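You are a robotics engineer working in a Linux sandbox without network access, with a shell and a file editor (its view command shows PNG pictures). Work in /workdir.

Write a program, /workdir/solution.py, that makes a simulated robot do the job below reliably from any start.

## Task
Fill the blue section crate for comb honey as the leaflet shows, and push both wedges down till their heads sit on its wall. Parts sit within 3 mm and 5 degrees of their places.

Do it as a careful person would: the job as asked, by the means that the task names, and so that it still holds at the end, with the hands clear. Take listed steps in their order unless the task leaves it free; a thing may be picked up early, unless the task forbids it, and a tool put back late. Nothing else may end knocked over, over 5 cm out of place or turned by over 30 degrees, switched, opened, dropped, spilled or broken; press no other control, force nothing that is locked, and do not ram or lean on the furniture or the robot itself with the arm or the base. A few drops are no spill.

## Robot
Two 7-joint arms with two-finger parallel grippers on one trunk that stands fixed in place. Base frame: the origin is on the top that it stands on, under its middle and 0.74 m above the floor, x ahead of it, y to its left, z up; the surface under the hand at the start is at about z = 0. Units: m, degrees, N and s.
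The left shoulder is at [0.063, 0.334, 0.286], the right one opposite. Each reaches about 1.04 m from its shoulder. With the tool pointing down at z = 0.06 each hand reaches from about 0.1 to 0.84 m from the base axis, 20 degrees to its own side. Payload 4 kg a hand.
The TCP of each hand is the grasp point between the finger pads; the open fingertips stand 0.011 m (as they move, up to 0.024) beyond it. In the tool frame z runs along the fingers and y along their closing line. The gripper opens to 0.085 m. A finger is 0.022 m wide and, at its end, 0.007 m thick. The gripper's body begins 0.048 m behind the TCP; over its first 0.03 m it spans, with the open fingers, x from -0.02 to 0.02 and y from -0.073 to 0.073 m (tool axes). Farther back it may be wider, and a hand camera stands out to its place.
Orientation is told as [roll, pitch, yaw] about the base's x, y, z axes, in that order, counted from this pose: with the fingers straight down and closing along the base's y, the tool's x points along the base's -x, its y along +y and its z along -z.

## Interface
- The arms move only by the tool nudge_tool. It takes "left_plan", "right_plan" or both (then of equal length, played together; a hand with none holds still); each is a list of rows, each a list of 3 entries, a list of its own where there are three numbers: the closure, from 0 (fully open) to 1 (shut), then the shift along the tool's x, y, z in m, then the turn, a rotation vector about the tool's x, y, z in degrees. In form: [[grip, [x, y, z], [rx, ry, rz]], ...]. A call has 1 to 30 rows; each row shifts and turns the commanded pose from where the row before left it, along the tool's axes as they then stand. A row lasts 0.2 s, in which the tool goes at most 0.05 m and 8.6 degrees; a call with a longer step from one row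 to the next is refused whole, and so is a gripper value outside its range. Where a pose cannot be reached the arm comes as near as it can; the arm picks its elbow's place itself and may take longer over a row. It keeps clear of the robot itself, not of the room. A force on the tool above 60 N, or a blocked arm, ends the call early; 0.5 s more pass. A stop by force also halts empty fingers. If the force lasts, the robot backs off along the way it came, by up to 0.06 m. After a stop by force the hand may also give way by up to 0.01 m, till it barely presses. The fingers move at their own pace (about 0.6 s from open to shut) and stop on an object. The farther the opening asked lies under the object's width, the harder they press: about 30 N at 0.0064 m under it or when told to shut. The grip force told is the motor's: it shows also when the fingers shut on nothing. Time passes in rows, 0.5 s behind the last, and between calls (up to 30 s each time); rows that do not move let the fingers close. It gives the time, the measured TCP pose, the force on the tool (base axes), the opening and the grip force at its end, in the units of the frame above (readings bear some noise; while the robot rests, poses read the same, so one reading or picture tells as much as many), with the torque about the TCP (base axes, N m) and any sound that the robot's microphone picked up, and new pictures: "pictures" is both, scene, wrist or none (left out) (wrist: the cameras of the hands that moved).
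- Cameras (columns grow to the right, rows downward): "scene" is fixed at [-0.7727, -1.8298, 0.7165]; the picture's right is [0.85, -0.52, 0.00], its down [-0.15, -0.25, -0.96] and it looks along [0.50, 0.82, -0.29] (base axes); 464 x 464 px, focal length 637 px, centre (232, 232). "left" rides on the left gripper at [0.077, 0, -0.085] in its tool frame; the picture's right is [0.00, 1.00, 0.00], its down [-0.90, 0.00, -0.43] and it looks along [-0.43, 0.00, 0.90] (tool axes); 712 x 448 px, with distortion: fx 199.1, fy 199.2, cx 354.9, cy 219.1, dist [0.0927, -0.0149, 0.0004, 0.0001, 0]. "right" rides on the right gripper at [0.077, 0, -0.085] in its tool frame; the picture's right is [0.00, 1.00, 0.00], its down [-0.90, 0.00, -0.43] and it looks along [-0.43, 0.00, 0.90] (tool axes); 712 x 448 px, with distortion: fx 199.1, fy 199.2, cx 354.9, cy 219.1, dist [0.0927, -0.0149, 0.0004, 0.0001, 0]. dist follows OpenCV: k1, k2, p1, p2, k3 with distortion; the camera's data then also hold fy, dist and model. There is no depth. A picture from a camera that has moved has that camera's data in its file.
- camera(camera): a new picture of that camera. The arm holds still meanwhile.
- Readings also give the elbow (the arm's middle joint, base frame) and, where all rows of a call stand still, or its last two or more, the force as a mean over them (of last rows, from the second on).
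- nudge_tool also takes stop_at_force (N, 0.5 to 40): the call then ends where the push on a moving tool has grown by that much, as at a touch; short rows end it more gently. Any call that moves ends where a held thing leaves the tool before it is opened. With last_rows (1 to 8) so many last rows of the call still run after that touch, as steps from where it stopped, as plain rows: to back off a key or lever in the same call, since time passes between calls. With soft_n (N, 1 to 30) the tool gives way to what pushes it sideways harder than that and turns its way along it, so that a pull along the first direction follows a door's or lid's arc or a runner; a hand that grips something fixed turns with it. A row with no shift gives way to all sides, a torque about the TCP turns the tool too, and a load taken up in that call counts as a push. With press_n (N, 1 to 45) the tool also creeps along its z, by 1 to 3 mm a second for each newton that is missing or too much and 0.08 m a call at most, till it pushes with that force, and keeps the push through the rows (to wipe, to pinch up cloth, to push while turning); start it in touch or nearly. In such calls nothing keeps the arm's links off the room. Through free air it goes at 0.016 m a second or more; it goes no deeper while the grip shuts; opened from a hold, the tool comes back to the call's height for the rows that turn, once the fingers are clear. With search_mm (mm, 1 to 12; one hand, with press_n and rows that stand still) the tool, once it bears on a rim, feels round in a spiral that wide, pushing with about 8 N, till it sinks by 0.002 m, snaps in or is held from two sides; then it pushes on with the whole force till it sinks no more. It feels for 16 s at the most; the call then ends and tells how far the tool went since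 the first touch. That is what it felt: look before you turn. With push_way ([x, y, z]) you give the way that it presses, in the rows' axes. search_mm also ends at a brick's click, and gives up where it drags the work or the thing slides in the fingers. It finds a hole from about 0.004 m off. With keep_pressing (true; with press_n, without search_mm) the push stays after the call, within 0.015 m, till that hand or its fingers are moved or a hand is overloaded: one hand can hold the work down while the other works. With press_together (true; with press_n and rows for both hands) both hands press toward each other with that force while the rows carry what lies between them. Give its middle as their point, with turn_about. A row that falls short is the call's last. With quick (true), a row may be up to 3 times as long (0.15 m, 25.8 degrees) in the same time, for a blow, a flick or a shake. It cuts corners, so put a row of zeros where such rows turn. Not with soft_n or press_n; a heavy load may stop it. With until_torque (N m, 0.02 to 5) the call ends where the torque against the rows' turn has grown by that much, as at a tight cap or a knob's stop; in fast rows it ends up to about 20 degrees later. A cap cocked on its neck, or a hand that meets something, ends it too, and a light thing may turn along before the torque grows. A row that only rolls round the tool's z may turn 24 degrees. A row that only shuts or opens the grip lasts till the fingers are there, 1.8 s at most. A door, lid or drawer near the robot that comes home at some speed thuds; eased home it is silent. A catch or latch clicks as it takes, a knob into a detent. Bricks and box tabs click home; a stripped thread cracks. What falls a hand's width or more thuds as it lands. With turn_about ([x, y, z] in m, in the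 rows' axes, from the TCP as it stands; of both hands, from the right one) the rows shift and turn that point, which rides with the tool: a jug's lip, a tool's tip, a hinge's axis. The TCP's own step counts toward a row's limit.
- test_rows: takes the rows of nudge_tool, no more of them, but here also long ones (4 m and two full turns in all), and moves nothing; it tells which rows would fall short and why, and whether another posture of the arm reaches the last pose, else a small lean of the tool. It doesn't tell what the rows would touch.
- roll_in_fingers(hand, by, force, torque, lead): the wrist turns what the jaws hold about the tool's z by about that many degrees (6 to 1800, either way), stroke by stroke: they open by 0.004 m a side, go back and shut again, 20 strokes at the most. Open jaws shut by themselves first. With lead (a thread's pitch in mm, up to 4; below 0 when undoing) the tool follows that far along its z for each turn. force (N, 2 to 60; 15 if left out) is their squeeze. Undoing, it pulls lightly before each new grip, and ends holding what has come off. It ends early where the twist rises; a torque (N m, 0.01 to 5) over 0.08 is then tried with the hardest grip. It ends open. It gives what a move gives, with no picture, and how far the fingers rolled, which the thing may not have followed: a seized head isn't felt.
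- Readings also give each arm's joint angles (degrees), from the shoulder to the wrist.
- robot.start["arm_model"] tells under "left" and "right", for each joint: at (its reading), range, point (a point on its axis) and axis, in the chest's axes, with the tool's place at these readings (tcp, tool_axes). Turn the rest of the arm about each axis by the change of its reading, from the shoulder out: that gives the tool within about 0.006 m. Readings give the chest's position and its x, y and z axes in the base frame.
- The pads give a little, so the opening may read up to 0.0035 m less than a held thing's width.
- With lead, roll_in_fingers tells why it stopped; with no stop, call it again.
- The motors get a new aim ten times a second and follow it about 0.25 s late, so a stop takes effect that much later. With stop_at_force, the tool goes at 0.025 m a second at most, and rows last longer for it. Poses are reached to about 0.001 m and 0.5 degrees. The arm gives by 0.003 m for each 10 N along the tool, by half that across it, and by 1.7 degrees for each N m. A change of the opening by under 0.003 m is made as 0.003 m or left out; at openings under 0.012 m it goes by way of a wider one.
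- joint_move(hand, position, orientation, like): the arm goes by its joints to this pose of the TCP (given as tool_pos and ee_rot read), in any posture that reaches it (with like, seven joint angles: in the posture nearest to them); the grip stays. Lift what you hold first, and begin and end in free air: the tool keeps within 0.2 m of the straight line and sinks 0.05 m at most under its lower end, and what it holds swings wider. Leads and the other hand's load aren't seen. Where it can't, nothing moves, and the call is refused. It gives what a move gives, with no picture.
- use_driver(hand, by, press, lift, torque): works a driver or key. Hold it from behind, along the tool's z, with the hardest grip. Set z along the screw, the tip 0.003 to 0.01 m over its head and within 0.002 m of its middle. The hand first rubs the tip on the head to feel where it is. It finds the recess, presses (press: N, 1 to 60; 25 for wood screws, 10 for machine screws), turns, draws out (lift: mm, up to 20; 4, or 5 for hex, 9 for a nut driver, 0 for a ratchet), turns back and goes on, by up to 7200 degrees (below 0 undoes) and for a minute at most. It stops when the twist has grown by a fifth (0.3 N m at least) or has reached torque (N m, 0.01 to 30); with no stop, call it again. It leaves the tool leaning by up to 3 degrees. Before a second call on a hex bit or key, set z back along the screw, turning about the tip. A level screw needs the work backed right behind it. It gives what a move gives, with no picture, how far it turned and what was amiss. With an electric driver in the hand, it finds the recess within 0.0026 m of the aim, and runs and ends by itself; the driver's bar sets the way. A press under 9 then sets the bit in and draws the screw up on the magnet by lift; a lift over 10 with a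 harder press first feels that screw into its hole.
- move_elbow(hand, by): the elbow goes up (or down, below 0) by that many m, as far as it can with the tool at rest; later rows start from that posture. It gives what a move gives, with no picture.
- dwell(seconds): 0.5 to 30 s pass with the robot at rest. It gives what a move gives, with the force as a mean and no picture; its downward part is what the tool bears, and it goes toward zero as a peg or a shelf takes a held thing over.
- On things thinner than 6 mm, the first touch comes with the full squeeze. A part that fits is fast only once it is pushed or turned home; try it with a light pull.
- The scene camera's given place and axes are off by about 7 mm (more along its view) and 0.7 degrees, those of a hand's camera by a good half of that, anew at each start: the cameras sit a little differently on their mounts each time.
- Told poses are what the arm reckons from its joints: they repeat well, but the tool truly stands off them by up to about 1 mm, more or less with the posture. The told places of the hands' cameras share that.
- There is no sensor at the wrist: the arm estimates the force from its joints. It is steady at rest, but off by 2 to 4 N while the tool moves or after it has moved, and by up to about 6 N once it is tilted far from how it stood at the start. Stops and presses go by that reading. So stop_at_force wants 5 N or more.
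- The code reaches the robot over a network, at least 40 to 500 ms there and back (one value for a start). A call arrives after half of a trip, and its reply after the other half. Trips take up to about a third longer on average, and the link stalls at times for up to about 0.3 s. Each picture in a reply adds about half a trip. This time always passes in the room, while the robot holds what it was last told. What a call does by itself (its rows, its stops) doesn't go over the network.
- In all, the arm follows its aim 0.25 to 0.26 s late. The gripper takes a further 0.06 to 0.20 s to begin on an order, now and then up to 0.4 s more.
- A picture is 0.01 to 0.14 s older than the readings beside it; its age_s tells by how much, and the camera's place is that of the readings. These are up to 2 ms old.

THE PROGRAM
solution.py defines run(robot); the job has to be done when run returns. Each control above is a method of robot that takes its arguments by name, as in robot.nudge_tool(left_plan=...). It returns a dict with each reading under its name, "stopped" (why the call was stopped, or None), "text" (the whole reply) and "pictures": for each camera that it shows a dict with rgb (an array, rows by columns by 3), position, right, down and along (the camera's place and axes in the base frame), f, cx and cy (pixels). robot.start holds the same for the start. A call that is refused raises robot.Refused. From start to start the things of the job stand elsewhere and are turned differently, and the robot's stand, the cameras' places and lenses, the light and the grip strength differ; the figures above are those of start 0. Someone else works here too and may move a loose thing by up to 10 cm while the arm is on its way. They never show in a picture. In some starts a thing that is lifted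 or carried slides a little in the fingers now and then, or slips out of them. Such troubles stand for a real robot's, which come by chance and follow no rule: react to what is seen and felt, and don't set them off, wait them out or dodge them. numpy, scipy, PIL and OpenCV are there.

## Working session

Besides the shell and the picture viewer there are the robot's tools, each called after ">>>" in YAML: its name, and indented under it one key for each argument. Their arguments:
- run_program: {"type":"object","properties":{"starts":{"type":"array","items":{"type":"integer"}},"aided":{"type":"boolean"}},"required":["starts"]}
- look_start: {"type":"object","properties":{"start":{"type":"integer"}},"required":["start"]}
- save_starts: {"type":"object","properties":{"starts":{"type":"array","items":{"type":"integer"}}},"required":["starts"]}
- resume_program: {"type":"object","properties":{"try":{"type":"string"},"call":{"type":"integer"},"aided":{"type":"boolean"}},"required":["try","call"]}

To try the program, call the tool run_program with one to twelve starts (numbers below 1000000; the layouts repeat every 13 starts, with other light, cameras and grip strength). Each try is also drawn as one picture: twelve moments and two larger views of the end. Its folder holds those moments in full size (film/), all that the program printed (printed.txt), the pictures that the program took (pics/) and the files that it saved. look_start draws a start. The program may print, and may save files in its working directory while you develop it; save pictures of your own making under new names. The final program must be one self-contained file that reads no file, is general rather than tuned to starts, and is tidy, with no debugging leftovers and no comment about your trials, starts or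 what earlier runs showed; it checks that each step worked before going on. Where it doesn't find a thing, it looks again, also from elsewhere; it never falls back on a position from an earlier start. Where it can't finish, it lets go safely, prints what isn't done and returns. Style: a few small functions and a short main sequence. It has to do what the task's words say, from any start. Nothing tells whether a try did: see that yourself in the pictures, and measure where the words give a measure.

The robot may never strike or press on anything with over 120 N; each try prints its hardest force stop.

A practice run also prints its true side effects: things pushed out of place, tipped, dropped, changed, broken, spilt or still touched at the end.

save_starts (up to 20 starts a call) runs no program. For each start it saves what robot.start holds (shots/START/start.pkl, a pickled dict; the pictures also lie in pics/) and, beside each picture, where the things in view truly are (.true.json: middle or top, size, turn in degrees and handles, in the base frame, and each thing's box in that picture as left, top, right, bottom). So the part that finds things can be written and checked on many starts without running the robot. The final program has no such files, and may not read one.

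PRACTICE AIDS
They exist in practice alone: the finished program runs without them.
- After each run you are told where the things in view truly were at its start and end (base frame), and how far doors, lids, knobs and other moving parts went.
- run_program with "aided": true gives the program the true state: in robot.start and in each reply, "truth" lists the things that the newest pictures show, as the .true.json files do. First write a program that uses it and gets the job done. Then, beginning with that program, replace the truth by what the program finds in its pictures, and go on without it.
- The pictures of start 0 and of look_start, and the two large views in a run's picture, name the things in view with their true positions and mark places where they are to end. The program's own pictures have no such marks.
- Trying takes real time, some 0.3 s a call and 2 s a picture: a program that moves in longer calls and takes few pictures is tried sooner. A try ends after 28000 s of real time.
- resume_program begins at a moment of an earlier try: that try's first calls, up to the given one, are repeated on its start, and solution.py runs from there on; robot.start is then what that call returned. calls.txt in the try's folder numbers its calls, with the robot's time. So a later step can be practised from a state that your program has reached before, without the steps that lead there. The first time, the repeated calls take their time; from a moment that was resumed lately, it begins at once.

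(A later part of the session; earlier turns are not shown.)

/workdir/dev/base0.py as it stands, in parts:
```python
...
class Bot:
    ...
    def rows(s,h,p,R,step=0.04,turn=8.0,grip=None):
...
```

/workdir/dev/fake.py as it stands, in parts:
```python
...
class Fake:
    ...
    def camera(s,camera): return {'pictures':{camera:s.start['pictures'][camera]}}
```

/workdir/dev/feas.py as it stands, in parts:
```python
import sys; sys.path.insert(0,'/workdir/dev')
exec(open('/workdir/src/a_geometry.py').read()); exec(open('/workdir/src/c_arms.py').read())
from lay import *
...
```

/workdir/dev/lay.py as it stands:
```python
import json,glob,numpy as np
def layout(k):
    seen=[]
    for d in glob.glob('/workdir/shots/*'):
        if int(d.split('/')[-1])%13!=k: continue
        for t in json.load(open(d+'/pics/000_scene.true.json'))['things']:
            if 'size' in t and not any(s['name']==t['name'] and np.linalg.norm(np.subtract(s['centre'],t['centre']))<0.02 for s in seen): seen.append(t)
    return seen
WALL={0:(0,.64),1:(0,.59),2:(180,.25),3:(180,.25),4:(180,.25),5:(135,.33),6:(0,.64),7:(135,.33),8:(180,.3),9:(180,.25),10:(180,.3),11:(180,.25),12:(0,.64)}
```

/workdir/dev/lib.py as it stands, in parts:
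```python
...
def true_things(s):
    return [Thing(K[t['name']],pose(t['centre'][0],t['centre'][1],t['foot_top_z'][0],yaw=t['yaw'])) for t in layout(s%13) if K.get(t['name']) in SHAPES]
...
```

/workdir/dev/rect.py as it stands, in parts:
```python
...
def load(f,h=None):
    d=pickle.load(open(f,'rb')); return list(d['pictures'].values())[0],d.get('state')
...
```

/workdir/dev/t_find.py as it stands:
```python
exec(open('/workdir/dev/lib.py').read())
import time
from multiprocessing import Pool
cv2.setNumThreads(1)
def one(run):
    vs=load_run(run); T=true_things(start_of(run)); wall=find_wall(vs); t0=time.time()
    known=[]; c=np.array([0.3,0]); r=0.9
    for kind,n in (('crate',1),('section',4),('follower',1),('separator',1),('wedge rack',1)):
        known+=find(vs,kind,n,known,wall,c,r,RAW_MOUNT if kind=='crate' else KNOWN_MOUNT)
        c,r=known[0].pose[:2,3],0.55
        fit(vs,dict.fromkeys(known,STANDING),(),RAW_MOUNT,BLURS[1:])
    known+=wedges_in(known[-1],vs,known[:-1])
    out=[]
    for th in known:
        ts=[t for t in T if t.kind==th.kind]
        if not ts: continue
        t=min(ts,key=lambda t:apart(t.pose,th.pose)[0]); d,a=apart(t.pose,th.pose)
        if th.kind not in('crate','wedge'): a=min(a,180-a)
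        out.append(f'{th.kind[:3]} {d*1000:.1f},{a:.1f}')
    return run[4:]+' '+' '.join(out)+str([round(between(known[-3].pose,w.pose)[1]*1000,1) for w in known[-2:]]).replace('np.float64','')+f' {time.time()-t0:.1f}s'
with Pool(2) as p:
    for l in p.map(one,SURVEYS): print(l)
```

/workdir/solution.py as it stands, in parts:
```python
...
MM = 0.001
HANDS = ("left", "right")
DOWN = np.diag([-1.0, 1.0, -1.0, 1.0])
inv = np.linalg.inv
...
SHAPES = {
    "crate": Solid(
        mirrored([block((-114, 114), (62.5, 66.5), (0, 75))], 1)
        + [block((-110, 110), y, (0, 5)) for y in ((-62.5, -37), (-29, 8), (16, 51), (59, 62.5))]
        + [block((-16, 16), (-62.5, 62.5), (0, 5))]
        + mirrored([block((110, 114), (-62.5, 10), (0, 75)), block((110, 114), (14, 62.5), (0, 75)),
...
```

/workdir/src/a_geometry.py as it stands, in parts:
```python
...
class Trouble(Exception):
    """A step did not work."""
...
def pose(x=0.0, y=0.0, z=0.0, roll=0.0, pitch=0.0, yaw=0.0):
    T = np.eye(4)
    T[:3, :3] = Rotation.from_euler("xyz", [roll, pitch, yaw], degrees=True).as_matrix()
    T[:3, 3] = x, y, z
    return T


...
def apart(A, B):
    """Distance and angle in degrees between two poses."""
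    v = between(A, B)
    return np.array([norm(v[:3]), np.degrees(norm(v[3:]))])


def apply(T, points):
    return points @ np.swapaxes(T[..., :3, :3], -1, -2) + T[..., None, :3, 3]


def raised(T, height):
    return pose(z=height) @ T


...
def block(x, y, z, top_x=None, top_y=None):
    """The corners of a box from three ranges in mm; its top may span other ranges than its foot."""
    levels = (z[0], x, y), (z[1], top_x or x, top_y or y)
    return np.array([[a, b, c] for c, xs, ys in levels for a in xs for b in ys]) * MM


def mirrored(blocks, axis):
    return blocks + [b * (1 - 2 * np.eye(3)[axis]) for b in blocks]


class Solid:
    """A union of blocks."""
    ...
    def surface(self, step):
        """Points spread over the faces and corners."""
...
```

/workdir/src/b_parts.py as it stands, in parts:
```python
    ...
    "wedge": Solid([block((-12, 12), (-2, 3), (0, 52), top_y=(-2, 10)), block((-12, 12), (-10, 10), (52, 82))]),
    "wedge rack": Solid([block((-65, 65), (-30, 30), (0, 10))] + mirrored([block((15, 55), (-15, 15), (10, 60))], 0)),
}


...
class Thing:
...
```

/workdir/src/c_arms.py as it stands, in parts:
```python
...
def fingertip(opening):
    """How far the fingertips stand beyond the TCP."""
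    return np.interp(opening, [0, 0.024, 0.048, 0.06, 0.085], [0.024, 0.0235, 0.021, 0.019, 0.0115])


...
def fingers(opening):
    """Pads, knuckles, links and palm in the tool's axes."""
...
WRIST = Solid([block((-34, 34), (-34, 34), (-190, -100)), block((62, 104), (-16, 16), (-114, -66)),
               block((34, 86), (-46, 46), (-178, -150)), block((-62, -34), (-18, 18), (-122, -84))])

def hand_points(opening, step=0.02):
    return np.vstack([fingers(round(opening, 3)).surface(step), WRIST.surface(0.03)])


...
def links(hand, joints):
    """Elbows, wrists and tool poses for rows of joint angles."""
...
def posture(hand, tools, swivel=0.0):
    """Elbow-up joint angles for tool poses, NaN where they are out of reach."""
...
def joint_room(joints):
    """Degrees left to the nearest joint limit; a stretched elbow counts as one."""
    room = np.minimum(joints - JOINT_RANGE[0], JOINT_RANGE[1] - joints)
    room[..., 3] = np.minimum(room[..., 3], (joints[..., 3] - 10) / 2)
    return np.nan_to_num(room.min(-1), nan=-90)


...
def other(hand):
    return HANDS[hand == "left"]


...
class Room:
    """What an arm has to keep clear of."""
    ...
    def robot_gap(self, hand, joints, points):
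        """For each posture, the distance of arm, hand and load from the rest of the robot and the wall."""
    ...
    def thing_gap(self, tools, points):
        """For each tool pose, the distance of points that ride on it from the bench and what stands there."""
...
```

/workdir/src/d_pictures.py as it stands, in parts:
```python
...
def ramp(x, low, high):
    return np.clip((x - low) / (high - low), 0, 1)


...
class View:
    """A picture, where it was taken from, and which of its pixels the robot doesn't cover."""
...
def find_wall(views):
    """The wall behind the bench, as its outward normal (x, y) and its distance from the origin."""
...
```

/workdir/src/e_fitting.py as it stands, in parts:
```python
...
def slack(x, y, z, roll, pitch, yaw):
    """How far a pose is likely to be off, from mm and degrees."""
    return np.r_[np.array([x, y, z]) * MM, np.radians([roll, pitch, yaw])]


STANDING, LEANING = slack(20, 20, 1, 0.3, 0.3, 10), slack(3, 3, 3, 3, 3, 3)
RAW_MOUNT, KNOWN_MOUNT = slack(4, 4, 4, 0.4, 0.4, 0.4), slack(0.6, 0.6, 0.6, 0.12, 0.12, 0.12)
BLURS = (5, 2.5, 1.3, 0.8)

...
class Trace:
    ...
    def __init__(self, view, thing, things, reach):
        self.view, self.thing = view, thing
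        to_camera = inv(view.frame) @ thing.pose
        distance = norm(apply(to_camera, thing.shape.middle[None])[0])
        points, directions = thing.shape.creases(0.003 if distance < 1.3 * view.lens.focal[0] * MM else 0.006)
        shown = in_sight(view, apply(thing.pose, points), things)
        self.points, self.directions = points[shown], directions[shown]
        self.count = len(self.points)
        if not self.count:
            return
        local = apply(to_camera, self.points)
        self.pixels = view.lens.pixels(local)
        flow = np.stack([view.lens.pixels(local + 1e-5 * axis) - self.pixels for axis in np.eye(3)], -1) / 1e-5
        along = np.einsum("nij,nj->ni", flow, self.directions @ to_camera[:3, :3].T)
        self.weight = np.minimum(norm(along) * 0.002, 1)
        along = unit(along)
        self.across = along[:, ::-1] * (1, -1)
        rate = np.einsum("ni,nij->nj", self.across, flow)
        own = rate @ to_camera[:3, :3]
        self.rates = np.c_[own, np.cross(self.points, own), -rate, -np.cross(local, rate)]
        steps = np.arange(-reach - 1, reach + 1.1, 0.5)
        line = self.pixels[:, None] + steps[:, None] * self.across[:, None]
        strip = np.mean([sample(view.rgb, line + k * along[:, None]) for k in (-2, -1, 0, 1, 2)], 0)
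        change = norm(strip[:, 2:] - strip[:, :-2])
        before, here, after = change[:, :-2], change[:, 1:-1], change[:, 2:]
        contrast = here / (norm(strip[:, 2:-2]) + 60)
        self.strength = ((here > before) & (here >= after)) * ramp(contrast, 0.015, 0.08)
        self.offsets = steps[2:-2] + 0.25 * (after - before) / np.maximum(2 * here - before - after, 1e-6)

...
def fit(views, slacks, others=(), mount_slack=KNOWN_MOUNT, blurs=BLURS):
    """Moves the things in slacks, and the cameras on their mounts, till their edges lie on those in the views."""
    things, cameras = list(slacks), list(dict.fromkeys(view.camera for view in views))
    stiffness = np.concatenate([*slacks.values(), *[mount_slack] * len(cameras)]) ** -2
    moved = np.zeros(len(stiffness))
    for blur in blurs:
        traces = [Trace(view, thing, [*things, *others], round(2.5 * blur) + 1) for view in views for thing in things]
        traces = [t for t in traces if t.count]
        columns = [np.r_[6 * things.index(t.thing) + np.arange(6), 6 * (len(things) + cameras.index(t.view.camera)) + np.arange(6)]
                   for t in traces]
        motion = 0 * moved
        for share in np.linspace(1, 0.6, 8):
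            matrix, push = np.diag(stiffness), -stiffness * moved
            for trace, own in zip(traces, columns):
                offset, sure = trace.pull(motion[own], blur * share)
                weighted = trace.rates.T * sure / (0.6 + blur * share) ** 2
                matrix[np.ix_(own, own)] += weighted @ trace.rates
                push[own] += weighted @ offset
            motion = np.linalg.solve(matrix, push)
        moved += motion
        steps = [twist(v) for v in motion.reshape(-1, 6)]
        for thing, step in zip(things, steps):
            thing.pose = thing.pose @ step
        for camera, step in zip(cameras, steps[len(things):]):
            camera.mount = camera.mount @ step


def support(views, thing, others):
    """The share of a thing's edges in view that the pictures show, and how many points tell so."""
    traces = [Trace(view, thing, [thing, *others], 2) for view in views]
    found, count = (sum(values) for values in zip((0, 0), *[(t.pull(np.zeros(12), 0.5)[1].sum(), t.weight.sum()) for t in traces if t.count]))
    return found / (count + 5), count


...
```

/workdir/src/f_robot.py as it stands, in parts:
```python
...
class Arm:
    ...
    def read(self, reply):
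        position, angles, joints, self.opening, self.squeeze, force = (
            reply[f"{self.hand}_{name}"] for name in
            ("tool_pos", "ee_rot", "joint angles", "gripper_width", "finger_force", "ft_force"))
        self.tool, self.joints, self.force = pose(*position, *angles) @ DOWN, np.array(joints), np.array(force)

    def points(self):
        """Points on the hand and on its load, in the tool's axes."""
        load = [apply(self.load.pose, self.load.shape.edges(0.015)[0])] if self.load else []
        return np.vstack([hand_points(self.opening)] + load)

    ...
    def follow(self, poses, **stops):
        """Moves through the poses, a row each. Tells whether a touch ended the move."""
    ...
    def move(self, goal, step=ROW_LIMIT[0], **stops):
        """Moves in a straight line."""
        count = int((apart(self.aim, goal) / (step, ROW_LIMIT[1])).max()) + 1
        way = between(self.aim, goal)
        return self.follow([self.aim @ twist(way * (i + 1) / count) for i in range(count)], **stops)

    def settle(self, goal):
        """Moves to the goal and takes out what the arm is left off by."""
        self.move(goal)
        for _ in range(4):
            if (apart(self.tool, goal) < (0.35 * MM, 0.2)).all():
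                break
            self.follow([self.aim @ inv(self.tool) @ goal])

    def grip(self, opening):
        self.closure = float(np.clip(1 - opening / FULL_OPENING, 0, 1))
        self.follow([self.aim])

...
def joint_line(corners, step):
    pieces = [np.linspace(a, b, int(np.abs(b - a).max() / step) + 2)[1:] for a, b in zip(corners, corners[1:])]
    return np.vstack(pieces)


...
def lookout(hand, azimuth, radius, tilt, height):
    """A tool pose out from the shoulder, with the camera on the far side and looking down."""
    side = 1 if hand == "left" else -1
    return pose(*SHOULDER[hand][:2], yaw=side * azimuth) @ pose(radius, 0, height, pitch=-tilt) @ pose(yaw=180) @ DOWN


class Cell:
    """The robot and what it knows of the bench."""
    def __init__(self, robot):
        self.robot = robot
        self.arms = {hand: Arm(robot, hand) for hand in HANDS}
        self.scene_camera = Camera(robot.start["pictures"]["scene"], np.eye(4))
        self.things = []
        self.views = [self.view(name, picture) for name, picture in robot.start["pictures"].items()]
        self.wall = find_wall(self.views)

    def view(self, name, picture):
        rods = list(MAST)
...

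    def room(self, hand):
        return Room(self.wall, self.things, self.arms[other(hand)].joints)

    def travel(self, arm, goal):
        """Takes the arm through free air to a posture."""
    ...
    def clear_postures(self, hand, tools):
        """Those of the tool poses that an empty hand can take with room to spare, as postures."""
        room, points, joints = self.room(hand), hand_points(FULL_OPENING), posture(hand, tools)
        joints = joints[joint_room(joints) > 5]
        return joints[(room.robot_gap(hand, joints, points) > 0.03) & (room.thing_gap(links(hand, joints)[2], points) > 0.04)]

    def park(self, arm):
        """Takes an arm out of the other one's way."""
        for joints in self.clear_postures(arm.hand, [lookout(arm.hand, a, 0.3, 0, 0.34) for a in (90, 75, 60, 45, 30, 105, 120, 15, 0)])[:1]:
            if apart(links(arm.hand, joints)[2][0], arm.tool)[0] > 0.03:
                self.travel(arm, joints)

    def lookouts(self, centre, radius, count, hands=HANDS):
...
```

```bash
cd /workdir
python - <<'E'
s=open('src/b_parts.py').read()
s=s.replace('''(10, 60))], 0)),
}''','''(10, 60))], 0)),
    "open pads": Solid(mirrored([block((-11, 11), (42.6, 49), (-26.4, 10))], 1)),
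}''')
open('src/b_parts.py','w').write(s)

s=open('src/e_fitting.py').read()
s=s.replace('''STANDING, LEANING = slack(20, 20, 1, 0.3, 0.3, 10), slack(3, 3, 3, 3, 3, 3)
RAW_MOUNT, KNOWN_MOUNT = slack(4, 4, 4, 0.4, 0.4, 0.4), slack(0.6, 0.6, 0.6, 0.12, 0.12, 0.12)
''','''STANDING, LEANING, FIXED = slack(20, 20, 1, 0.2, 0.2, 10), slack(3, 3, 3, 3, 3, 3), slack(*[0.001] * 6)
RAW_MOUNT, TURNED_MOUNT = slack(4, 4, 4, 0.4, 0.4, 0.4), slack(0.2, 0.2, 0.2, 0.4, 0.4, 0.4)
KNOWN_MOUNT = slack(0.2, 0.2, 0.2, 0.12, 0.12, 0.12)
''')
s=s.replace('''        own = rate @ to_camera[:3, :3]
        self.rates = np.c_[own, np.cross(self.points, own), -rate, -np.cross(local, rate)]
''','''        own, carried = rate @ to_camera[:3, :3], -rate @ view.camera.mount[:3, :3].T
        self.rates = np.c_[own, np.cross(self.points, own), carried, np.cross(apply(view.camera.mount, local), carried)]
''').replace("camera.mount = camera.mount @ step","camera.mount = step @ camera.mount")
s+='''

def calibrate(camera, views):
    """Corrects where a hand's camera sits, by the open fingers' pads in its pictures."""
    view = View(camera, np.mean([v.rgb for v in views if v.camera is camera], 0), np.eye(4))
    pads, told, tried = Thing("open pads", np.eye(4)), camera.mount, []
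    for shift in product((-0.004, 0, 0.004), repeat=3):
        camera.mount = pose(*shift) @ told
        fit([view], {pads: FIXED}, (), RAW_MOUNT, (8, *BLURS))
        tried.append((support([view], pads, ())[0], camera.mount))
    camera.mount = max(tried, key=lambda entry: entry[0])[1]
'''
open('src/e_fitting.py','w').write(s)
s=open('dev/t_find.py').read()
s=s.replace("known=[];","vs=vs[1:]; [calibrate(c,vs) for c in {v.camera for v in vs}]; known=[];").replace("RAW_MOUNT","TURNED_MOUNT")
open('dev/t_find.py','w').write(s)
E
OMP_NUM_THREADS=1 python dev/t_find.py
```

```text
start0 cra 1.1,0.5 sec 0.9,0.2 sec 1.3,0.2 sec 1.2,0.4 sec 0.6,0.5 fol 0.7,0.3 sep 0.8,0.3 wed 1.5,0.7 wed 1.3,2.4 wed 1.2,3.0[(-2.3), (-2.1)] 9.4s
start1 cra 0.9,0.1 sec 0.2,0.2 sec 1.0,0.3 sec 0.7,0.5 sec 0.8,0.4 fol 0.4,0.3 sep 0.6,0.3 wed 1.6,0.6 wed 0.8,0.8[(-1.9), (-2.0)] 9.7s
start2 cra 0.7,0.4 sec 0.7,0.4 sec 0.4,0.5 sec 0.3,0.5 sec 0.4,0.7 fol 0.2,0.3 sep 0.4,0.3 wed 0.5,0.2 wed 0.4,0.2 wed 0.6,1.1[(2.2), (2.0)] 9.9s
start3 cra 0.3,0.5 sec 0.8,0.3 sec 0.8,0.1 sec 1.2,0.4 sec 1.3,0.1 fol 1.0,0.2 sep 1.5,0.1 wed 0.9,0.2 wed 0.8,0.1 wed 1.0,0.6[(2.2), (2.2)] 9.4s
start4 cra 1.6,0.2 sec 0.9,0.5 sec 1.1,0.3 sec 0.9,0.7 sec 0.9,0.2 fol 1.8,0.1 sep 1.4,0.1 wed 1.3,0.2 wed 1.1,0.1 wed 1.5,0.4[(1.9), (2.0)] 9.9s
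start5 cra 0.5,0.1 sec 0.8,0.3 sec 0.9,0.2 sec 0.9,0.4 sec 0.8,0.2 fol 0.5,0.3 sep 0.5,0.3 wed 0.9,0.4 wed 1.0,1.4 wed 0.5,1.4[(2.1), (2.1)] 11.3s
start6 cra 1.0,0.4 sec 1.6,0.1 sec 1.7,0.3 sec 2.0,0.4 sec 1.3,0.3 fol 1.2,0.5 sep 1.1,0.4 wed 1.3,0.4 wed 1.9,0.9 wed 2.0,0.7[(-2.1), (-2.1)] 9.9s
start20 cra 0.8,0.3 sec 1.3,0.4 sec 0.5,0.1 sec 1.2,0.7 sec 0.5,0.2 fol 0.4,0.2 sep 0.7,0.1 wed 0.3,0.2 wed 0.5,0.4 wed 0.6,1.0[(2.1), (2.0)] 10.4s
start8 cra 0.7,0.4 sec 0.9,0.2 sec 0.6,0.4 sec 0.7,0.1 sec 0.6,0.1 fol 0.8,0.5 sep 0.7,0.4 wed 0.7,0.4 wed 0.8,0.3 wed 1.0,0.7[(2.1), (2.1)] 9.9s
start9 cra 0.8,0.2 sec 0.9,0.3 sec 0.3,0.1 sec 0.2,0.5 sec 0.6,0.1 fol 0.6,0.2 sep 0.6,0.2 wed 0.9,0.4 wed 0.8,0.3 wed 0.5,0.4[(2.2), (2.2)] 9.1s
start10 cra 0.2,0.4 sec 0.9,0.4 sec 1.4,0.5 sec 1.1,0.4 sec 1.3,0.7 fol 0.2,0.4 sep 0.6,0.5 wed 0.4,0.1 wed 0.6,0.4 wed 0.2,0.4[(2.1), (2.1)] 9.7s
start11 cra 0.9,0.1 sec 0.7,0.2 sec 0.7,0.5 sec 0.6,0.2 sec 0.5,0.6 fol 0.8,0.2 sep 0.5,0.2 wed 0.6,0.1 wed 0.4,0.1 wed 0.3,1.2[(2.0), (2.1)] 10.1s
start12 cra 1.8,0.4 sec 1.6,0.4 sec 1.8,0.1 sec 2.0,0.1 sec 1.6,0.4 fol 1.9,0.2 sep 2.6,0.2 wed 1.6,0.4 wed 1.6,0.6 wed 0.9,0.6[(-2.0), (-2.0)] 10.2s
```

```bash
cd /workdir; cat > src/g_planning.py <<'E'

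# ---------------------------------------------------------------- planning

def at(x, y, z, roll=0.0):
    return pose(x * MM, y * MM, z * MM, roll)


@dataclass(eq=False)
class Place:
    """Where a part belongs, in the crate's axes: x along it, -y towards the wall with the ribs."""
    name: str
    kind: str
    pose: np.ndarray
    part: Thing = None

    def way(self, beside):
        """The part's poses on its way in, from above the crate to where it is let go."""
        x, y, z = self.pose[:3, 3] / MM
        if self.kind == "separator":
            return [at(x, y, height) for height in (110, 79, 60, 30, z + 0.3)]
        if self.kind == "follower":
            return [at(x, y - 4, 125), at(x, y - 4, 79), at(x, y - 4, 65), at(x, y - 3, 9), at(x, y + 0.2, z + 0.3)]
        if self.kind == "wedge":
            return [at(x, y + 3.3, 120), at(x, y + 3.3, 79), at(x, y + 2.6, 66), at(x, y + 0.5, z + 14)]
        # A section slides down along its neighbour or, if it is the first of its row, is moved to the end wall last.
        clear, down, last = x + np.sign(x) * np.array((2.5, -0.9, -0.7) if beside else (-3.5, -3.5, 0.5))
        if y > 0:
            return [at(clear, y + 3, 125), at(clear, y + 3, 82), at(down, y - 0.8, 80), at(down, y - 0.4, 9), at(last, y - 0.4, z + 0.3)]
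        # The front row leans outward, which leaves room for a finger between the rows.
        return [at(u, y, z + 3.6, roll=8) @ at(0, 0, up) for u, up in ((clear, 118), (clear, 77), (down, 75), (down, 4), (last, 0))]


def leaflet_steps():
    """The places, in groups that are filled one after the other."""
    return [[Place("the separator", "separator", at(0, 11, 13.5))],
            [Place("a section of the back row", "section", at(x, 37, 5)) for x in (-54.5, 54.5)],
            [Place("a section of the front row", "section", at(x, -15, 5)) for x in (-54.5, 54.5)],
            [Place("the follower", "follower", at(0, -44, 5))],
            [Place("a wedge", "wedge", at(x, -59.5, 23)) for x in (-65, 65)]]


@dataclass(eq=False)
class Grasp:
    """The tool's pose in a part's axes."""
    pose: np.ndarray
    width: float
    effort: float


# For each kind: the turn from its y to the closing line, its width there, and where along its top it can be taken.
HOLDS = {"section": [(0, 0.048, (0, 0.025, -0.025))], "separator": [(0, 0.003, (0, 0.06, -0.06, 0.085, -0.085))],
         "follower": [(0, 0.01, (0,))], "wedge": [(90, 0.024, (0,)), (0, 0.02, (0,))]}
LIFT, GAPE, RELEASE = 0.11, 0.011, 0.005


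@lru_cache
def grasps(kind):
    found = []
    for turned, width, offsets in HOLDS[kind]:
        for offset, tilt, side in product(offsets, range(-50, 51, 10), (0, 180)):
            tips = SHAPES[kind].high[2] - 0.018 + 0.011 * abs(np.sin(np.radians(tilt)))
            T = pose(yaw=turned) @ pose(offset, 0, tips, pitch=tilt) @ pose(yaw=side) @ DOWN @ pose(z=-fingertip(width))
            found.append(Grasp(T, width, abs(tilt) / 10 + abs(offset) / 0.025))
    return sorted(found, key=lambda grasp: grasp.effort)


def passage(room, hand, tools, opening):
    """How awkward it is for a hand to pass these tool poses, and the posture to begin in."""
    options = [(np.inf, None)]
    for swivel in (0, 20, -20, 40, -40):
        joints = posture(hand, tools, swivel)
        play = joint_room(joints).min()
        if play > 4 and np.ptp(joints, axis=0).max() < 90 and abs(swivel) / 10 < options[-1][0]:
            gap = room.robot_gap(hand, joints, hand_points(opening)).min()
            if gap > 0.022:
                options.append((abs(swivel) / 10 + 5 * ramp(gap, 0.06, 0.022) + 3 * ramp(play, 15, 4), joints[0]))
    effort, joints = min(options, key=lambda option: option[0])
    gap = -1 if joints is None else room.thing_gap(tools, hand_points(opening, 0.005)).min()
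    return (effort + 3 * ramp(gap, 0.005, 0.001), joints) if gap > 0.001 else (np.inf, None)


@dataclass
class Plan:
    effort: float
    part: Thing = None
    place: Place = None
    hand: str = None
    grasp: Grasp = None
    flip: np.ndarray = None
    over_part: np.ndarray = None
    over_place: np.ndarray = None


def plan_next(cell, steps):
    """How to bring the next part in, chosen so that the others of its kind can still reach their places."""
    group = next(group for group in steps if not all(place.part for place in group))
    kind = group[0].kind
    empty = [place for places in steps for place in places if place.kind == kind and not place.part]
    parts = [thing for thing in cell.things if thing.kind == kind and thing not in cell.packed]
    earlier = [Thing(kind, cell.crate.pose @ place.pose) for place in group if not place.part]

    @lru_cache(None)
    def fetch(part, grasp, hand):
        tools = np.array([raised(part.pose @ grasp.pose, height) for height in (LIFT, 0.025, 0)])
        return passage(cell.room(hand, parked=True), hand, tools, grasp.width + GAPE)

    @lru_cache(None)
    def bring(place, grasp, hand, flip):
        room = cell.room(hand, parked=True, more=[] if place in group else earlier)
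        tools = np.array([cell.crate.pose @ T @ pose(yaw=flip) @ grasp.pose for T in place.way(False)[::2] + place.way(False)[-1:]])
        return passage(room, hand, tools, grasp.width + RELEASE)

    @lru_cache(None)
    def pair(part, place):
        best = Plan(100, part, place)
        for grasp, hand, flip in product(grasps(kind), HANDS, (0,) if kind == "wedge" else (0, 180)):
            if grasp.effort < best.effort and grasp.effort + fetch(part, grasp, hand)[0] < best.effort:
                (first, over_part), (second, over_place) = fetch(part, grasp, hand), bring(place, grasp, hand, flip)
                swing = 0 if over_place is None else np.abs(over_part - over_place).max() / 120
                plan = Plan(grasp.effort + first + second + swing, part, place, hand, grasp, pose(yaw=flip), over_part, over_place)
                best = min(best, plan, key=lambda plan: plan.effort)
        return best

    orders = [[pair(part, place) for part, place in zip(order, empty)] for order in permutations(parts)]
    for order in sorted(orders, key=lambda order: sum(plan.effort for plan in order)):
        for plan in sorted(order, key=lambda plan: plan.effort):
            if plan.hand and plan.place in group:
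                return plan
    raise Trouble(f"no arm can bring {group[0].name} in")


def plan_press(cell, wedge):
    """The hand, its posture above a wedge, and the tool pose at which shut fingertips meet the wedge's top."""
    best = np.inf, None, None, None
    for hand, yaw, tilt in product(HANDS, range(0, 360, 30), (0, 15, -15, 30, -30)):
        lean = pose(yaw=yaw) @ pose(pitch=tilt) @ DOWN @ pose(z=-fingertip(0))
        tool = cell.crate.pose @ wedge.pose @ pose(z=SHAPES["wedge"].high[2] + 0.011 * abs(np.sin(np.radians(tilt)))) @ lean
        if abs(tilt) / 5 < best[0]:
            room = cell.room(hand, parked=True)
            room.things.remove(wedge.part)
            effort, joints = passage(room, hand, np.array([raised(tool, height) for height in (0.08, 0.02, 0)]), 0)
            if joints is not None:
                effort += abs(tilt) / 5 + np.abs(joints - cell.arms[hand].joints).max() / 120
                best = min(best, (effort, hand, joints, inv(cell.crate.pose) @ tool), key=lambda option: option[0])
    if not best[1]:
        raise Trouble("no arm can press a wedge")
    return best[1:]
E
python - <<'E'
s=open('src/f_robot.py').read()
s=s.replace('''        self.things = []
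''','''        self.things, self.packed = [], []
''')
s=s.replace('''    def room(self, hand):
        return Room(self.wall, self.things, self.arms[other(hand)].joints)
''','''    def room(self, hand, parked=False, more=()):
        joints = self.rest[other(hand)] if parked else self.arms[other(hand)].joints
        return Room(self.wall, [*self.things, *more], joints)

    @property
    def crate(self):
        return next(thing for thing in self.things if thing.kind == "crate")
''')
s=s.replace('''        self.wall = find_wall(self.views)

''','''        self.wall, self.rest = find_wall(self.views), {}

''')
s=s.replace('''        """Takes an arm out of the other one's way."""
        for joints in self.clear_postures(arm.hand, [lookout(arm.hand, a, 0.3, 0, 0.34) for a in (90, 75, 60, 45, 30, 105, 120, 15, 0)])[:1]:
''','''        """Takes an arm out of the other one's way."""
        self.rest[arm.hand] = arm.joints
        for joints in self.clear_postures(arm.hand, [lookout(arm.hand, a, 0.3, 0, 0.34) for a in (90, 75, 60, 45, 30, 105, 120, 15, 0)])[:1]:
            self.rest[arm.hand] = joints
''')
s=s.replace('''    def settle(self, goal):
        """Moves to the goal and takes out what the arm is left off by."""
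        self.move(goal)
        for _ in range(4):
            if (apart(self.tool, goal) < (0.35 * MM, 0.2)).all():
                break
            self.follow([self.aim @ inv(self.tool) @ goal])
''','''    def settle(self, goal):
        """Takes out what the arm is left off the goal by."""
        for _ in range(4):
            if (apart(self.tool, goal) < (0.35 * MM, 0.2)).all():
                break
            self.move(goal @ inv(self.tool) @ self.aim)

    def feel(self, goal, step=0.005, force=10):
        """Moves slowly towards the goal. Tells whether it got there without a touch."""
        return not self.move(goal, step, stop_at_force=force)
''')
open('src/f_robot.py','w').write(s)
s=open('src/c_arms.py').read()
s=s.replace('''def hand_points(opening, step=0.02):
    return np.vstack([fingers(round(opening, 3)).surface(step), WRIST.surface(0.03)])''','''def hand_points(opening, step=0.02):
    return np.vstack([fingers(round(opening, 3)).surface(step), WRIST.surface(max(2 * step, 0.015))])''')
open('src/c_arms.py','w').write(s)
E
cat > dev/t_plan.py <<'E'
exec(open('/workdir/dev/lib.py').read()); exec(open('/workdir/dev/fake.py').read())
import time
from multiprocessing import Pool
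cv2.setNumThreads(1)
def one(s):
    st=pickle.load(open(f'/workdir/shots/{s}/start.pkl','rb')); cell=Cell(Fake(st)); t0=time.time()
    a,c=WALL[s%13]; cell.wall=np.array([np.cos(np.radians(a)),np.sin(np.radians(a)),c])
    for h in sorted(HANDS,key=lambda h:-abs(cell.arms[h].tool[1,3])): cell.park(cell.arms[h])
    cell.things=true_things(s); steps=leaflet_steps(); out=[]
    try:
        for _ in range(8):
            p=plan_next(cell,steps); arm=cell.arms[p.hand]
            tool=p.grasp.pose; tilt=np.degrees(np.arccos(-tool[2,2]))
            out.append(f"{p.hand[0]}{p.effort:.0f}/{tilt:.0f}")
            cell.park(cell.arms[other(p.hand)]); arm.grip(p.grasp.width+GAPE); cell.travel(arm,p.over_part)
            cell.things.remove(p.part); arm.load=Thing(p.part.kind,inv(p.grasp.pose)); cell.travel(arm,p.over_place); arm.load=None
            p.part.pose=cell.crate.pose@p.place.pose@p.flip; p.place.part=p.part; cell.packed.append(p.part); cell.things.append(p.part)
        for w in steps[-1]:
            h,q,T=plan_press(cell,w); out.append(f"P{h[0]}{np.degrees(np.arccos(-T[2,2].round(6))):.0f}")
    except Trouble as e: out.append(str(e))
    return f"{s%13} "+' '.join(out)+f' {time.time()-t0:.0f}s sim {cell.robot.t:.0f}'
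with Pool(2) as p:
    for l in p.map(one,[0,1,2,3,4,5,6,20,8,9,10,11,12]): print(l)
E
OMP_NUM_THREADS=1 python dev/t_plan.py
```

```text
0 r7/30 r5/30 l12/40 l4/20 r10/20 r3/0 r4/10 r9/50 Pr0 Pl0 16s sim 101
1 l4/0 r1/0 l4/30 no arm can bring a section of the front row in 9s sim 53
2 l5/10 l3/20 l6/30 l2/0 r6/30 l2/10 l2/10 l2/10 Pl0 Pl0 18s sim 82
3 l5/0 r5/30 no arm can bring a section of the back row in 9s sim 33
4 l7/0 r6/30 r10/50 l3/10 r5/20 l2/10 l2/10 r3/20 Pr0 Pl0 16s sim 106
5 l3/0 l0/0 l0/0 l2/0 l3/0 l0/0 l2/10 l5/10 Pl0 Pl0 10s sim 67
6 l3/0 l2/10 r2/0 r6/10 r8/10 r0/0 l7/10 r11/40 Pr0 Pr0 12s sim 109
7 l3/0 l0/0 l1/0 l3/0 l6/30 l1/0 l7/40 l7/40 Pl0 Pl0 12s sim 89
8 l3/0 l3/30 l10/20 l3/0 r7/30 l1/0 l2/10 l2/20 Pl0 Pl0 13s sim 73
9 l3/0 r3/20 r6/30 r4/10 r6/30 l1/0 r2/10 l4/30 Pl0 Pl0 13s sim 110
10 l4/10 l5/40 l8/20 l3/0 l5/30 l1/0 l2/10 l2/10 Pl0 Pl0 13s sim 67
11 l6/20 r1/10 r7/20 r2/0 r4/10 l3/10 l2/10 l2/10 Pl0 Pl0 18s sim 80
12 r3/0 r3/30 r7/30 r5/20 r7/30 r1/10 r4/10 r7/40 Pr0 Pr15 11s sim 72
```

```bash
cd /workdir; cat > /tmp/a.py <<'E'
exec(open('/workdir/dev/t_plan.py').read().split('def one')[0])
def setup(s):
    st=pickle.load(open(f'/workdir/shots/{s}/start.pkl','rb')); cell=Cell(Fake(st))
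    a,c=WALL[s%13]; cell.wall=np.array([np.cos(np.radians(a)),np.sin(np.radians(a)),c])
    for h in sorted(HANDS,key=lambda h:-abs(cell.arms[h].tool[1,3])): cell.park(cell.arms[h])
    cell.things=true_things(s); return cell
def why(room,hand,tools,opening):
    r='J'
    for sw in (0,20,-20,40,-40):
        j=posture(hand,tools,sw)
        if joint_room(j).min()>4 and np.ptp(j,axis=0).max()<90:
            r='R' if r=='J' else r
            if room.robot_gap(hand,j,hand_points(opening)).min()>0.022: r='T'
    if r=='T' and room.thing_gap(tools,hand_points(opening,0.005)).min()>0.001: r='.'
    return r
for s in (1,3):
    cell=setup(s); steps=leaflet_steps(); print('layout',s,cell.crate.pose[:2,3])
    G=[g for g in grasps('section') if abs(g.pose[0,3]+0*1)<1]
    tilt=lambda g:round(np.degrees(np.arctan2(g.pose[0,2],-g.pose[2,2])))
    G=sorted(G,key=lambda g:(g.pose[1,1]>0,round((g.pose@pose(z=fingertip(0.048)))[0,3],3),tilt(g)))
    fmt=lambda l:' '.join(''.join(l[i:i+11]) for i in range(0,66,11))
    for h in HANDS:
        for p in [t for t in cell.things if t.kind=='section']:
            print(h[0],'part ',fmt([why(cell.room(h,True),h,np.array([raised(p.pose@g.pose,z) for z in (LIFT,0.025,0)]),0.059) for g in G]),p.pose[:2,3])
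        for pl in steps[1]+steps[2]:
            room=cell.room(h,True); room.things=[cell.crate]
            print(h[0],'place',fmt([why(room,h,np.array([cell.crate.pose@T@g.pose for T in pl.way(False)]),0.053) for g in G]),(cell.crate.pose@pl.pose)[:2,3])
E
python /tmp/a.py
```

```text
layout 1 [0.162 0.058]
l part  ....JJJJJJJ ....JJJJJJJ .....JJJJJJ ....JJJJJJJ ....JJJJJJJ .....JJJJJJ [0.217 0.392]
l part  JJJJJJJJJRR RJJJJJJJJJR RJJJJJJJJJJ JJJJJJJJJRR RJJJJJJJJJR RJJJJJJJJJJ [0.04  0.224]
l part  ....JJJJJJJ .....JJJJJJ T....JJJJJJ ....JJJJJJJ .....JJJJJJ .....JJJJJJ [0.23  0.269]
l part  RRRRRRRRRRR RRRRRRRRRRR RRRRRRRRRRR RRRRRRRRRRR RRRRRRRRRRR RRRRRRRRRRR [-0.001  0.095]
l place ......JJJJJ ......JJJJJ .......JJJJ ......JJJJJ ......JJJJJ .......JJJJ [0.199 0.113]
l place .......JJJJ ........JJJ J.......JJJ .......JJJJ ........JJJ J.......JJJ [0.199 0.004]
l place .....JJJJJJ .....JJJJJJ ......JJJJJ .....JJJJJJ .....JJJJJJ ......JJJJJ [0.147 0.113]
l place R......JJJJ R......JJJJ JR......JJJ R......JJJJ R......JJJJ JR......JJJ [0.147 0.004]
r part  JJJJJJ.RRRR JJJJJJ.RRRR JJJJJJJ.RRR JJJJJJRRRRR JJJJJJRRRRR JJJJJJJRRRR [0.217 0.392]
r part  RRRRRRRRRRR RRRRRRRRRRR RRRRRRRRRRR RRRRRRRRRRR RRRRRRRRRRR RRRRRRRRRRR [0.04  0.224]
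r part  JJ....RRRRR JJJ....RRRR JJJJ...RRRR JJ...RRRRRR JJJ...RRRRR JJJJ...RRRR [0.23  0.269]
r part  RRRRRRRRRRR RRRRRRRRRRR RRRRRRRRRRR RRRRRRRRRRR RRRRRRRRRRR RRRRRRRRRRR [-0.001  0.095]
r place J........JJ J........JJ JJ.......JJ J........JJ J........JJ JJ.......JJ [0.199 0.113]
r place JJJ.......J JJJ.......J JJJ........ JJJ.......J JJJ.......J JJJ........ [0.199 0.004]
r place JJ.....RRJJ JJ.....RRJJ JJ......RJJ JJ....RRRJJ JJ.....RRJJ JJ......RJJ [0.147 0.113]
r place JJJ......RJ JJJJ.....RJ JJJJ......R JJJ......RJ JJJJ.....RJ JJJJ......R [0.147 0.004]
layout 3 [ 0.201 -0.294]
l part  JJJJJJJJJJR JJJJJJJJJJJ JJJJJJJJJJJ JJJJJJJJJJR JJJJJJJJJJJ JJJJJJJJJJJ [ 0.108 -0.637]
l part  JJJJJJJJJJJ JJJJJJJJJJJ JJJJJJJJJJJ JJJJJJJJJJJ JJJJJJJJJJJ JJJJJJJJJJJ [ 0.293 -0.519]
l part  ...JJJJJJJJ ...JJJJJJJJ ....JJJJJJJ ...JJJJJJJJ ...JJJJJJJJ ....JJJJJJJ [ 0.373 -0.312]
l part  JJJJJJJRRRR JJJJJJJJRRR JJJJJJJJRRR JJJJJJJRRRR JJJJJJJJRRR JJJJJJJJRRR [ 0.049 -0.482]
l place RRRRRJJJJJJ RRRRRJJJJJJ RRRRRRJJJJJ RRRRRJJJJJJ RRRRRJJJJJJ RRRRRRJJJJJ [ 0.162 -0.347]
l place ....RRRJJJJ ......RJJJJ ......RRJJJ ...RRRRJJJJ ....RRRJJJJ .....RRRJJJ [ 0.166 -0.238]
l place ....JJJJJJJ .....JJJJJJ .....JJJJJJ ....JJJJJJJ .....JJJJJJ .....JJJJJJ [ 0.214 -0.349]
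l place ......JJJJJ .......JJJJ .......JJJJ ......JJJJJ .......JJJJ .......JJJJ [ 0.218 -0.24 ]
r part  ......JJJJJ .......JJJJ .......JJJJ ......JJJJJ .......JJJJ .......JJJJ [ 0.108 -0.637]
r part  JJJJ....... JJJJ....... JJJJ....... JJJJ....... JJJJ....... JJJJ....... [ 0.293 -0.519]
r part  .......JJJJ .......JJJJ ........JJJ .......JJJJ .......JJJJ ........JJJ [ 0.373 -0.312]
r part  TT..JJJJJJJ TT..JJJJJJJ TT...JJJJJJ ...RJJJJJJJ ....JJJJJJJ .....JJJJJJ [ 0.049 -0.482]
r place JJJJJJJJJRR JJJJJJJJJJR RJJJJJJJJJJ JJJJJJJJJRR JJJJJJJJJJR RJJJJJJJJJJ [ 0.162 -0.347]
r place ...JJJJJJJJ ...JJJJJJJJ ....JJJJJJJ ...JJJJJJJJ ...JJJJJJJJ ....JJJJJJJ [ 0.166 -0.238]
r place ..JJJJ..... ...JJJJ.... ....JJJJ... ..JJJJ..... ...JJJJ.... ....JJJJ... [ 0.214 -0.349]
r place .....JJJJJ. ......JJJJJ ......JJJJJ .....JJJJJ. ......JJJJJ ......JJJJJ [ 0.218 -0.24 ]
```

```bash
cd /workdir; cat > /tmp/b.py <<'E'
exec(open('/tmp/a.py').read().split('for s in (1,3)')[0])
def G(off,tilt,side,deep=0.018):
    tips=0.108-deep+0.011*abs(np.sin(np.radians(tilt)))
    return pose(off,0,tips,pitch=tilt)@pose(yaw=side)@DOWN@pose(z=-fingertip(0.048))
def best(cell,poses,opening,things):
    R=[]
    for h in HANDS:
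        room=cell.room(h,True); room.things=things
        for off,tilt,side in product((0,.025,-.025,.042,-.042),range(-80,81,10),(0,180)):
            tools=np.array([P@G(off,tilt,side) for P in poses]); b=None
            for sw in (0,20,-20,40,-40,60,-60):
                j=posture(h,tools,sw)
                if joint_room(j).min()>3 and np.ptp(j,axis=0).max()<90:
                    g=room.robot_gap(h,j,hand_points(opening)).min()
                    if b is None or g>b[0]+0.002: b=(g,sw)
            if b and b[0]>-0.01 and room.thing_gap(tools,hand_points(opening,0.008)).min()>0.001: R.append((round(b[0]*1000),h[0],int(off*1000),tilt,side,b[1]))
    R.sort(reverse=True)
    print('   ',R[:6]); print('      mild',[r for r in R if abs(r[2])<30 and abs(r[3])<=50][:4])
cell=setup(1)
for p in [t for t in cell.things if t.kind=='section' and t.pose[0,3]<0.1]:
    print(p.pose[:2,3]); best(cell,[raised(p.pose,z) for z in (0.06,0.025,0)],0.056,cell.things)
cell=setup(3); pl=leaflet_steps()[1]
for q in pl:
    print((cell.crate.pose@q.pose)[:2,3]); best(cell,[cell.crate.pose@T for T in q.way(False)],0.053,[cell.crate])
E
python /tmp/b.py; cat dev/mast.py; grep -h -i "short\|clear of\|itself" runs/00[2-7]*/printed.txt | cut -c1-260 | sort | uniq -c | sort -rn | head -12
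```

```text
[0.04  0.224]
    [(35, 'r', -42, -80, 180, 40), (35, 'r', -42, -80, 0, 40), (35, 'l', -42, -80, 180, 20), (35, 'l', -42, -80, 0, 0), (34, 'r', -42, -70, 180, 20), (34, 'r', -42, -70, 0, 20)]
      mild [(22, 'r', -25, -50, 180, 40), (22, 'r', -25, -50, 0, 40), (22, 'l', -25, -50, 180, 20), (22, 'l', -25, -50, 0, 0)]
[-0.001  0.095]
    [(26, 'r', -42, -20, 180, 60), (26, 'r', -42, -20, 0, 60), (26, 'r', -42, -30, 180, 40), (26, 'r', -42, -30, 0, 40), (26, 'l', -42, -20, 180, 0), (26, 'l', -42, -20, 0, 0)]
      mild [(22, 'r', -25, -40, 180, 20), (22, 'r', -25, -40, 0, 20), (22, 'l', -25, -40, 180, 0), (22, 'l', -25, -40, 0, 0)]
[ 0.162 -0.347]
    [(31, 'r', -42, -80, 180, -20), (31, 'r', -42, -80, 0, 0), (29, 'r', -42, -70, 180, -20), (29, 'r', -42, -70, 0, 0), (28, 'r', -42, -60, 180, -20), (28, 'r', -42, -60, 0, 0)]
      mild [(17, 'r', -25, -50, 180, -20), (17, 'r', -25, -50, 0, 0), (14, 'r', -25, -40, 180, -20), (14, 'r', -25, -40, 0, 0)]
[ 0.166 -0.238]
    [(93, 'l', 42, 60, 0, 20), (92, 'l', 42, 50, 0, -20), (91, 'r', 42, 40, 180, 0), (91, 'l', 42, 40, 180, 0), (89, 'r', 42, 30, 180, 0), (89, 'l', 42, 30, 180, 0)]
      mild [(77, 'r', 25, 50, 180, 0), (77, 'l', 25, 50, 180, 0), (77, 'l', 25, 50, 0, -20), (76, 'r', 25, 40, 180, 0)]
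import pickle,numpy as np,cv2
def proj(p,X):
    d=np.atleast_2d(X)-p['position']; z=d@p['along']
    return np.c_[p['cx']+p['f']*(d@p['right'])/z,p['cy']+p['f']*(d@p['down'])/z]
out=[]
for s,box in [(0,(40,0,200,280)),(4,(170,40,270,270)),(6,(330,150,464,380)),(11,(0,0,120,220)),(25,None),(13,None)]:
    d=pickle.load(open(f'shots/{s}/start.pkl','rb'));p=d['pictures']['scene']
    k=1.4
    im=cv2.resize(p['rgb'][...,::-1],None,fx=k,fy=k,interpolation=cv2.INTER_CUBIC)
    for x in [-0.2,-0.1,0,0.1]:
        P=proj(p,[[x,0,z] for z in np.arange(0,1.11,0.1)])*k
        for i,u in enumerate(P):
            cv2.circle(im,tuple(int(v) for v in u),2,{-0.2:(255,255,0),-0.1:(0,255,0),0:(0,0,255),0.1:(255,0,255)}[x],-1)
            if x==0: cv2.putText(im,str(i),(int(u[0])+3,int(u[1])),0,0.4,(0,0,255))
    out.append(im)
cv2.imwrite('pics/t.png',np.vstack([np.hstack(out[:3]),np.hstack(out[3:])]))
      1 {'stopped': None, 'text': "right hand would fall short: row 3 (row 3: the arm would meet the robot's body; short by 0.1 m and 0.0 degrees; no clear posture reaches the last pose from here)", 'right hand would fall short': "row 3 (row 3: the arm would meet the 
      1 90 0.25 left hand would fall short: row 21, 22, 23, 24, 25, 26, 27, 28 (row 21: the arm would meet the robot's body; short by 0.006 m and 0.0 degrees; no clear posture reaches the last pose from here)
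      1 90 0 0.25 left hand would fall short: row 18, 19, 20, 21, 22, 23, 24, 25, 26, 27, 28 (row 18: the arm would meet the robot's body; short by 0.008 m and 0.0 degrees; no clear posture reaches the last pose from here)
      1 90 0 0.15 left hand would fall short: row 14, 15, 16, 17, 18, 19, 20, 21, 22, 23, 24, 25, 26, 27, 28 (row 14: joint 4 at its end (1 is at the shoulder); short by 0.007 m and 0.0 degrees; no clear posture reaches the last pose from here)
      1 30 0 0.15 left hand would fall short: row 14, 15, 16, 17, 18, 19, 20, 21, 22, 23, 24, 25, 26, 27, 28 (row 14: joint 4 at its end (1 is at the shoulder); short by 0.007 m and 0.0 degrees; no clear posture reaches the last pose from here)
      1 270 0.25 left hand would fall short: row 21, 22, 23, 24, 25, 26, 27, 28 (row 21: the arm would meet the robot's body; short by 0.006 m and 0.0 degrees; no clear posture reaches the last pose from here)
      1 270 0.2 left hand would fall short: row 20, 21, 22, 23, 24, 25, 26, 27, 28 (row 20: the arm would meet the robot's body; short by 0.009 m and 0.0 degrees; no clear posture reaches the last pose from here)
      1 20 40 0.15 left hand would fall short: row 24, 25, 26, 27, 28 (row 24: the arm would meet the robot's body; short by 0.01 m and 0.0 degrees; no clear posture reaches the last pose from here)
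      1 180 40 0.12 left hand would fall short: row 25, 26, 27, 28 (row 25: the arm would meet the robot's body; short by 0.005 m and 0.0 degrees; no clear posture reaches the last pose from here)
      1 180 25 0.15 left hand would fall short: row 24, 25, 26, 27, 28 (row 24: the arm would meet the robot's body; short by 0.006 m and 0.0 degrees; no clear posture reaches the last pose from here)
      1 180 0.15 left hand would fall short: row 22, 23, 24, 25, 26, 27, 28 (row 22: the arm would meet the robot's body; short by 0.01 m and 0.0 degrees; no clear posture reaches the last pose from here)
      1 180 0 0.25 left hand would fall short: row 22, 23, 24, 25, 26, 27, 28 (row 22: the arm would meet the robot's body; short by 0.01 m and 0.0 degrees; no clear posture reaches the last pose from here)
```

```bash
cd /workdir; python - <<'E'
s=open('src/g_planning.py').read()
s=s.replace("(0, 0.025, -0.025))]","(0, 0.025, -0.025, 0.042, -0.042))]").replace("range(-50, 51, 10)","range(-70, 71, 10)")
s=s.replace("found.append(Grasp(T, width, abs(tilt) / 10 + abs(offset) / 0.025))",
"""camera_below = max(0, -T[2, 0])
            found.append(Grasp(T, width, abs(tilt) / 10 + abs(offset) / 0.025 + 4 * camera_below))""")
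s=s.replace("for plan in sorted(order, key=lambda plan: plan.effort):","for plan in sorted(order, key=lambda plan: -plan.effort):")
open('src/g_planning.py','w').write(s)
E
OMP_NUM_THREADS=1 python dev/t_plan.py
```

```text
0 r9/20 r13/20 l9/20 r5/0 l4/10 r3/0 r12/50 r4/10 Pr0 Pl0 26s sim 118
1 l4/0 l15/40 no free way for the left arm 10s sim 33
2 l5/10 l8/30 l2/10 r5/30 l3/0 l2/0 l3/10 l2/10 Pl0 Pl0 22s sim 84
3 l5/0 r15/40 r8/30 r8/10 r4/20 l2/10 r4/20 l2/10 Pl15 Pl0 20s sim 97
4 l7/0 r7/30 l7/30 r6/10 r5/20 l2/10 r4/10 l2/10 Pr0 Pl0 24s sim 115
5 l3/0 l0/0 l0/0 l3/0 l2/0 l0/0 l5/10 l2/10 Pl0 Pl0 10s sim 72
6 l3/0 r6/0 r2/0 r6/10 l4/0 r0/0 r11/40 l7/10 Pl0 Pl0 15s sim 107
7 l3/0 r5/30 l0/0 l3/0 l3/0 l1/0 l10/40 l9/40 Pl0 Pl0 12s sim 102
8 l3/0 l11/20 l5/20 r7/30 l3/0 l1/0 l2/20 l2/10 Pl0 Pl0 16s sim 75
9 l3/0 r8/30 r3/10 r6/20 r4/10 l1/0 l4/30 l2/10 Pl0 Pl0 16s sim 94
10 l4/10 l7/30 l5/20 l12/20 l3/0 l1/0 l3/10 l3/10 Pl0 Pl0 19s sim 70
11 l8/20 r7/20 r1/10 r4/0 r2/0 l3/0 l3/10 l3/10 Pl0 Pl0 18s sim 79
12 r3/0 r5/30 r4/20 r10/30 r6/20 r2/0 r9/40 r4/10 Pr0 Pr15 18s sim 70
```

```bash
cd /workdir; cat > /tmp/b.py <<'E'
exec(open('/tmp/a.py').read().split('for s in (1,3)')[0])
cell=setup(1); steps=leaflet_steps()
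def gaps(room,h,j,pts): return joint_room(j).min().round(),room.thing_gap(links(h,j)[2],pts).min().round(3),room.robot_gap(h,j,pts).min().round(3)
for _ in range(2):
    p=plan_next(cell,steps); arm=cell.arms[p.hand]
    print(p.part.pose[:2,3],p.hand,p.over_part.round(),p.over_place.round(),arm.joints.round())
    cell.park(cell.arms[other(p.hand)]); arm.grip(p.grasp.width+GAPE)
    print([gaps(cell.room(p.hand),p.hand,j[None],arm.points()) for j in joint_line([arm.joints,p.over_part],20)])
    cell.travel(arm,p.over_part)
    cell.things.remove(p.part); arm.load=Thing(p.part.kind,inv(p.grasp.pose))
    print(np.array([gaps(cell.room(p.hand),p.hand,j[None],arm.points()) for j in joint_line([arm.joints,arm.joints,p.over_place],15)]))
    cell.travel(arm,p.over_place); arm.load=None
    p.part.pose=cell.crate.pose@p.place.pose@p.flip; p.place.part=p.part; cell.packed.append(p.part); cell.things.append(p.part)
E
python /tmp/b.py 2>&1 | sed 's/np.float64//g' | tail -32 | cut -c1-400
```

```text
[((39.0), (0.301), (0.209)), ((41.0), (0.208), (0.217)), ((43.0), (0.113), (0.126)), ((42.0), (0.058), (0.047)), ((41.0), (0.023), (0.012)), ((41.0), (0.018), (0.022)), ((40.0), (0.044), (0.087)), ((39.0), (0.124), (0.2)), ((38.0), (0.032), (0.068))]
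[[38.     0.032  0.068]
 [39.     0.01   0.096]
 [41.    -0.004  0.108]
 [42.     0.016  0.103]
 [43.     0.024  0.1  ]
 [44.     0.023  0.1  ]
 [44.     0.025  0.103]
 [41.     0.034  0.107]
 [39.     0.036  0.11 ]
 [36.     0.035  0.113]
 [28.     0.032  0.116]
 [14.     0.035  0.116]]
[0.04  0.224] left [164.  11.   0. 128.  14.  79.  15.] [73. 33.  0. 89. 11. 97. 14.] [  71.   14.   -0.  114.   -0.   52. -161.]
[((29.0), (0.165), (0.065)), ((28.0), (0.16), (0.016)), ((26.0), (0.157), (0.002)), ((25.0), (0.157), (-0.031)), ((23.0), (0.158), (-0.006)), ((21.0), (0.162), (0.02)), ((20.0), (0.171), (0.074)), ((18.0), (0.184), (0.056)), ((11.0), (0.201), (0.029))]
[[11.     0.035  0.029]
 [22.     0.04   0.04 ]
 [28.     0.026  0.049]
 [30.     0.013 -0.002]
 [28.     0.015 -0.056]
 [25.     0.017  0.017]
 [22.     0.038  0.076]
 [20.     0.037  0.135]]
Traceback (most recent call last):
  File "/tmp/b.py", line 12, in <module>
    cell.travel(arm,p.over_place); arm.load=None
    ~~~~~~~~~~~^^^^^^^^^^^^^^^^^^
  File "/workdir/src/f_robot.py", line 168, in travel
    corners = route(self.room(arm.hand), arm.hand, arm.joints, goal, arm.points())
  File "/workdir/src/f_robot.py", line 116, in route
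    raise Trouble(f"no free way for the {hand} arm")
Trouble: no free way for the left arm
```

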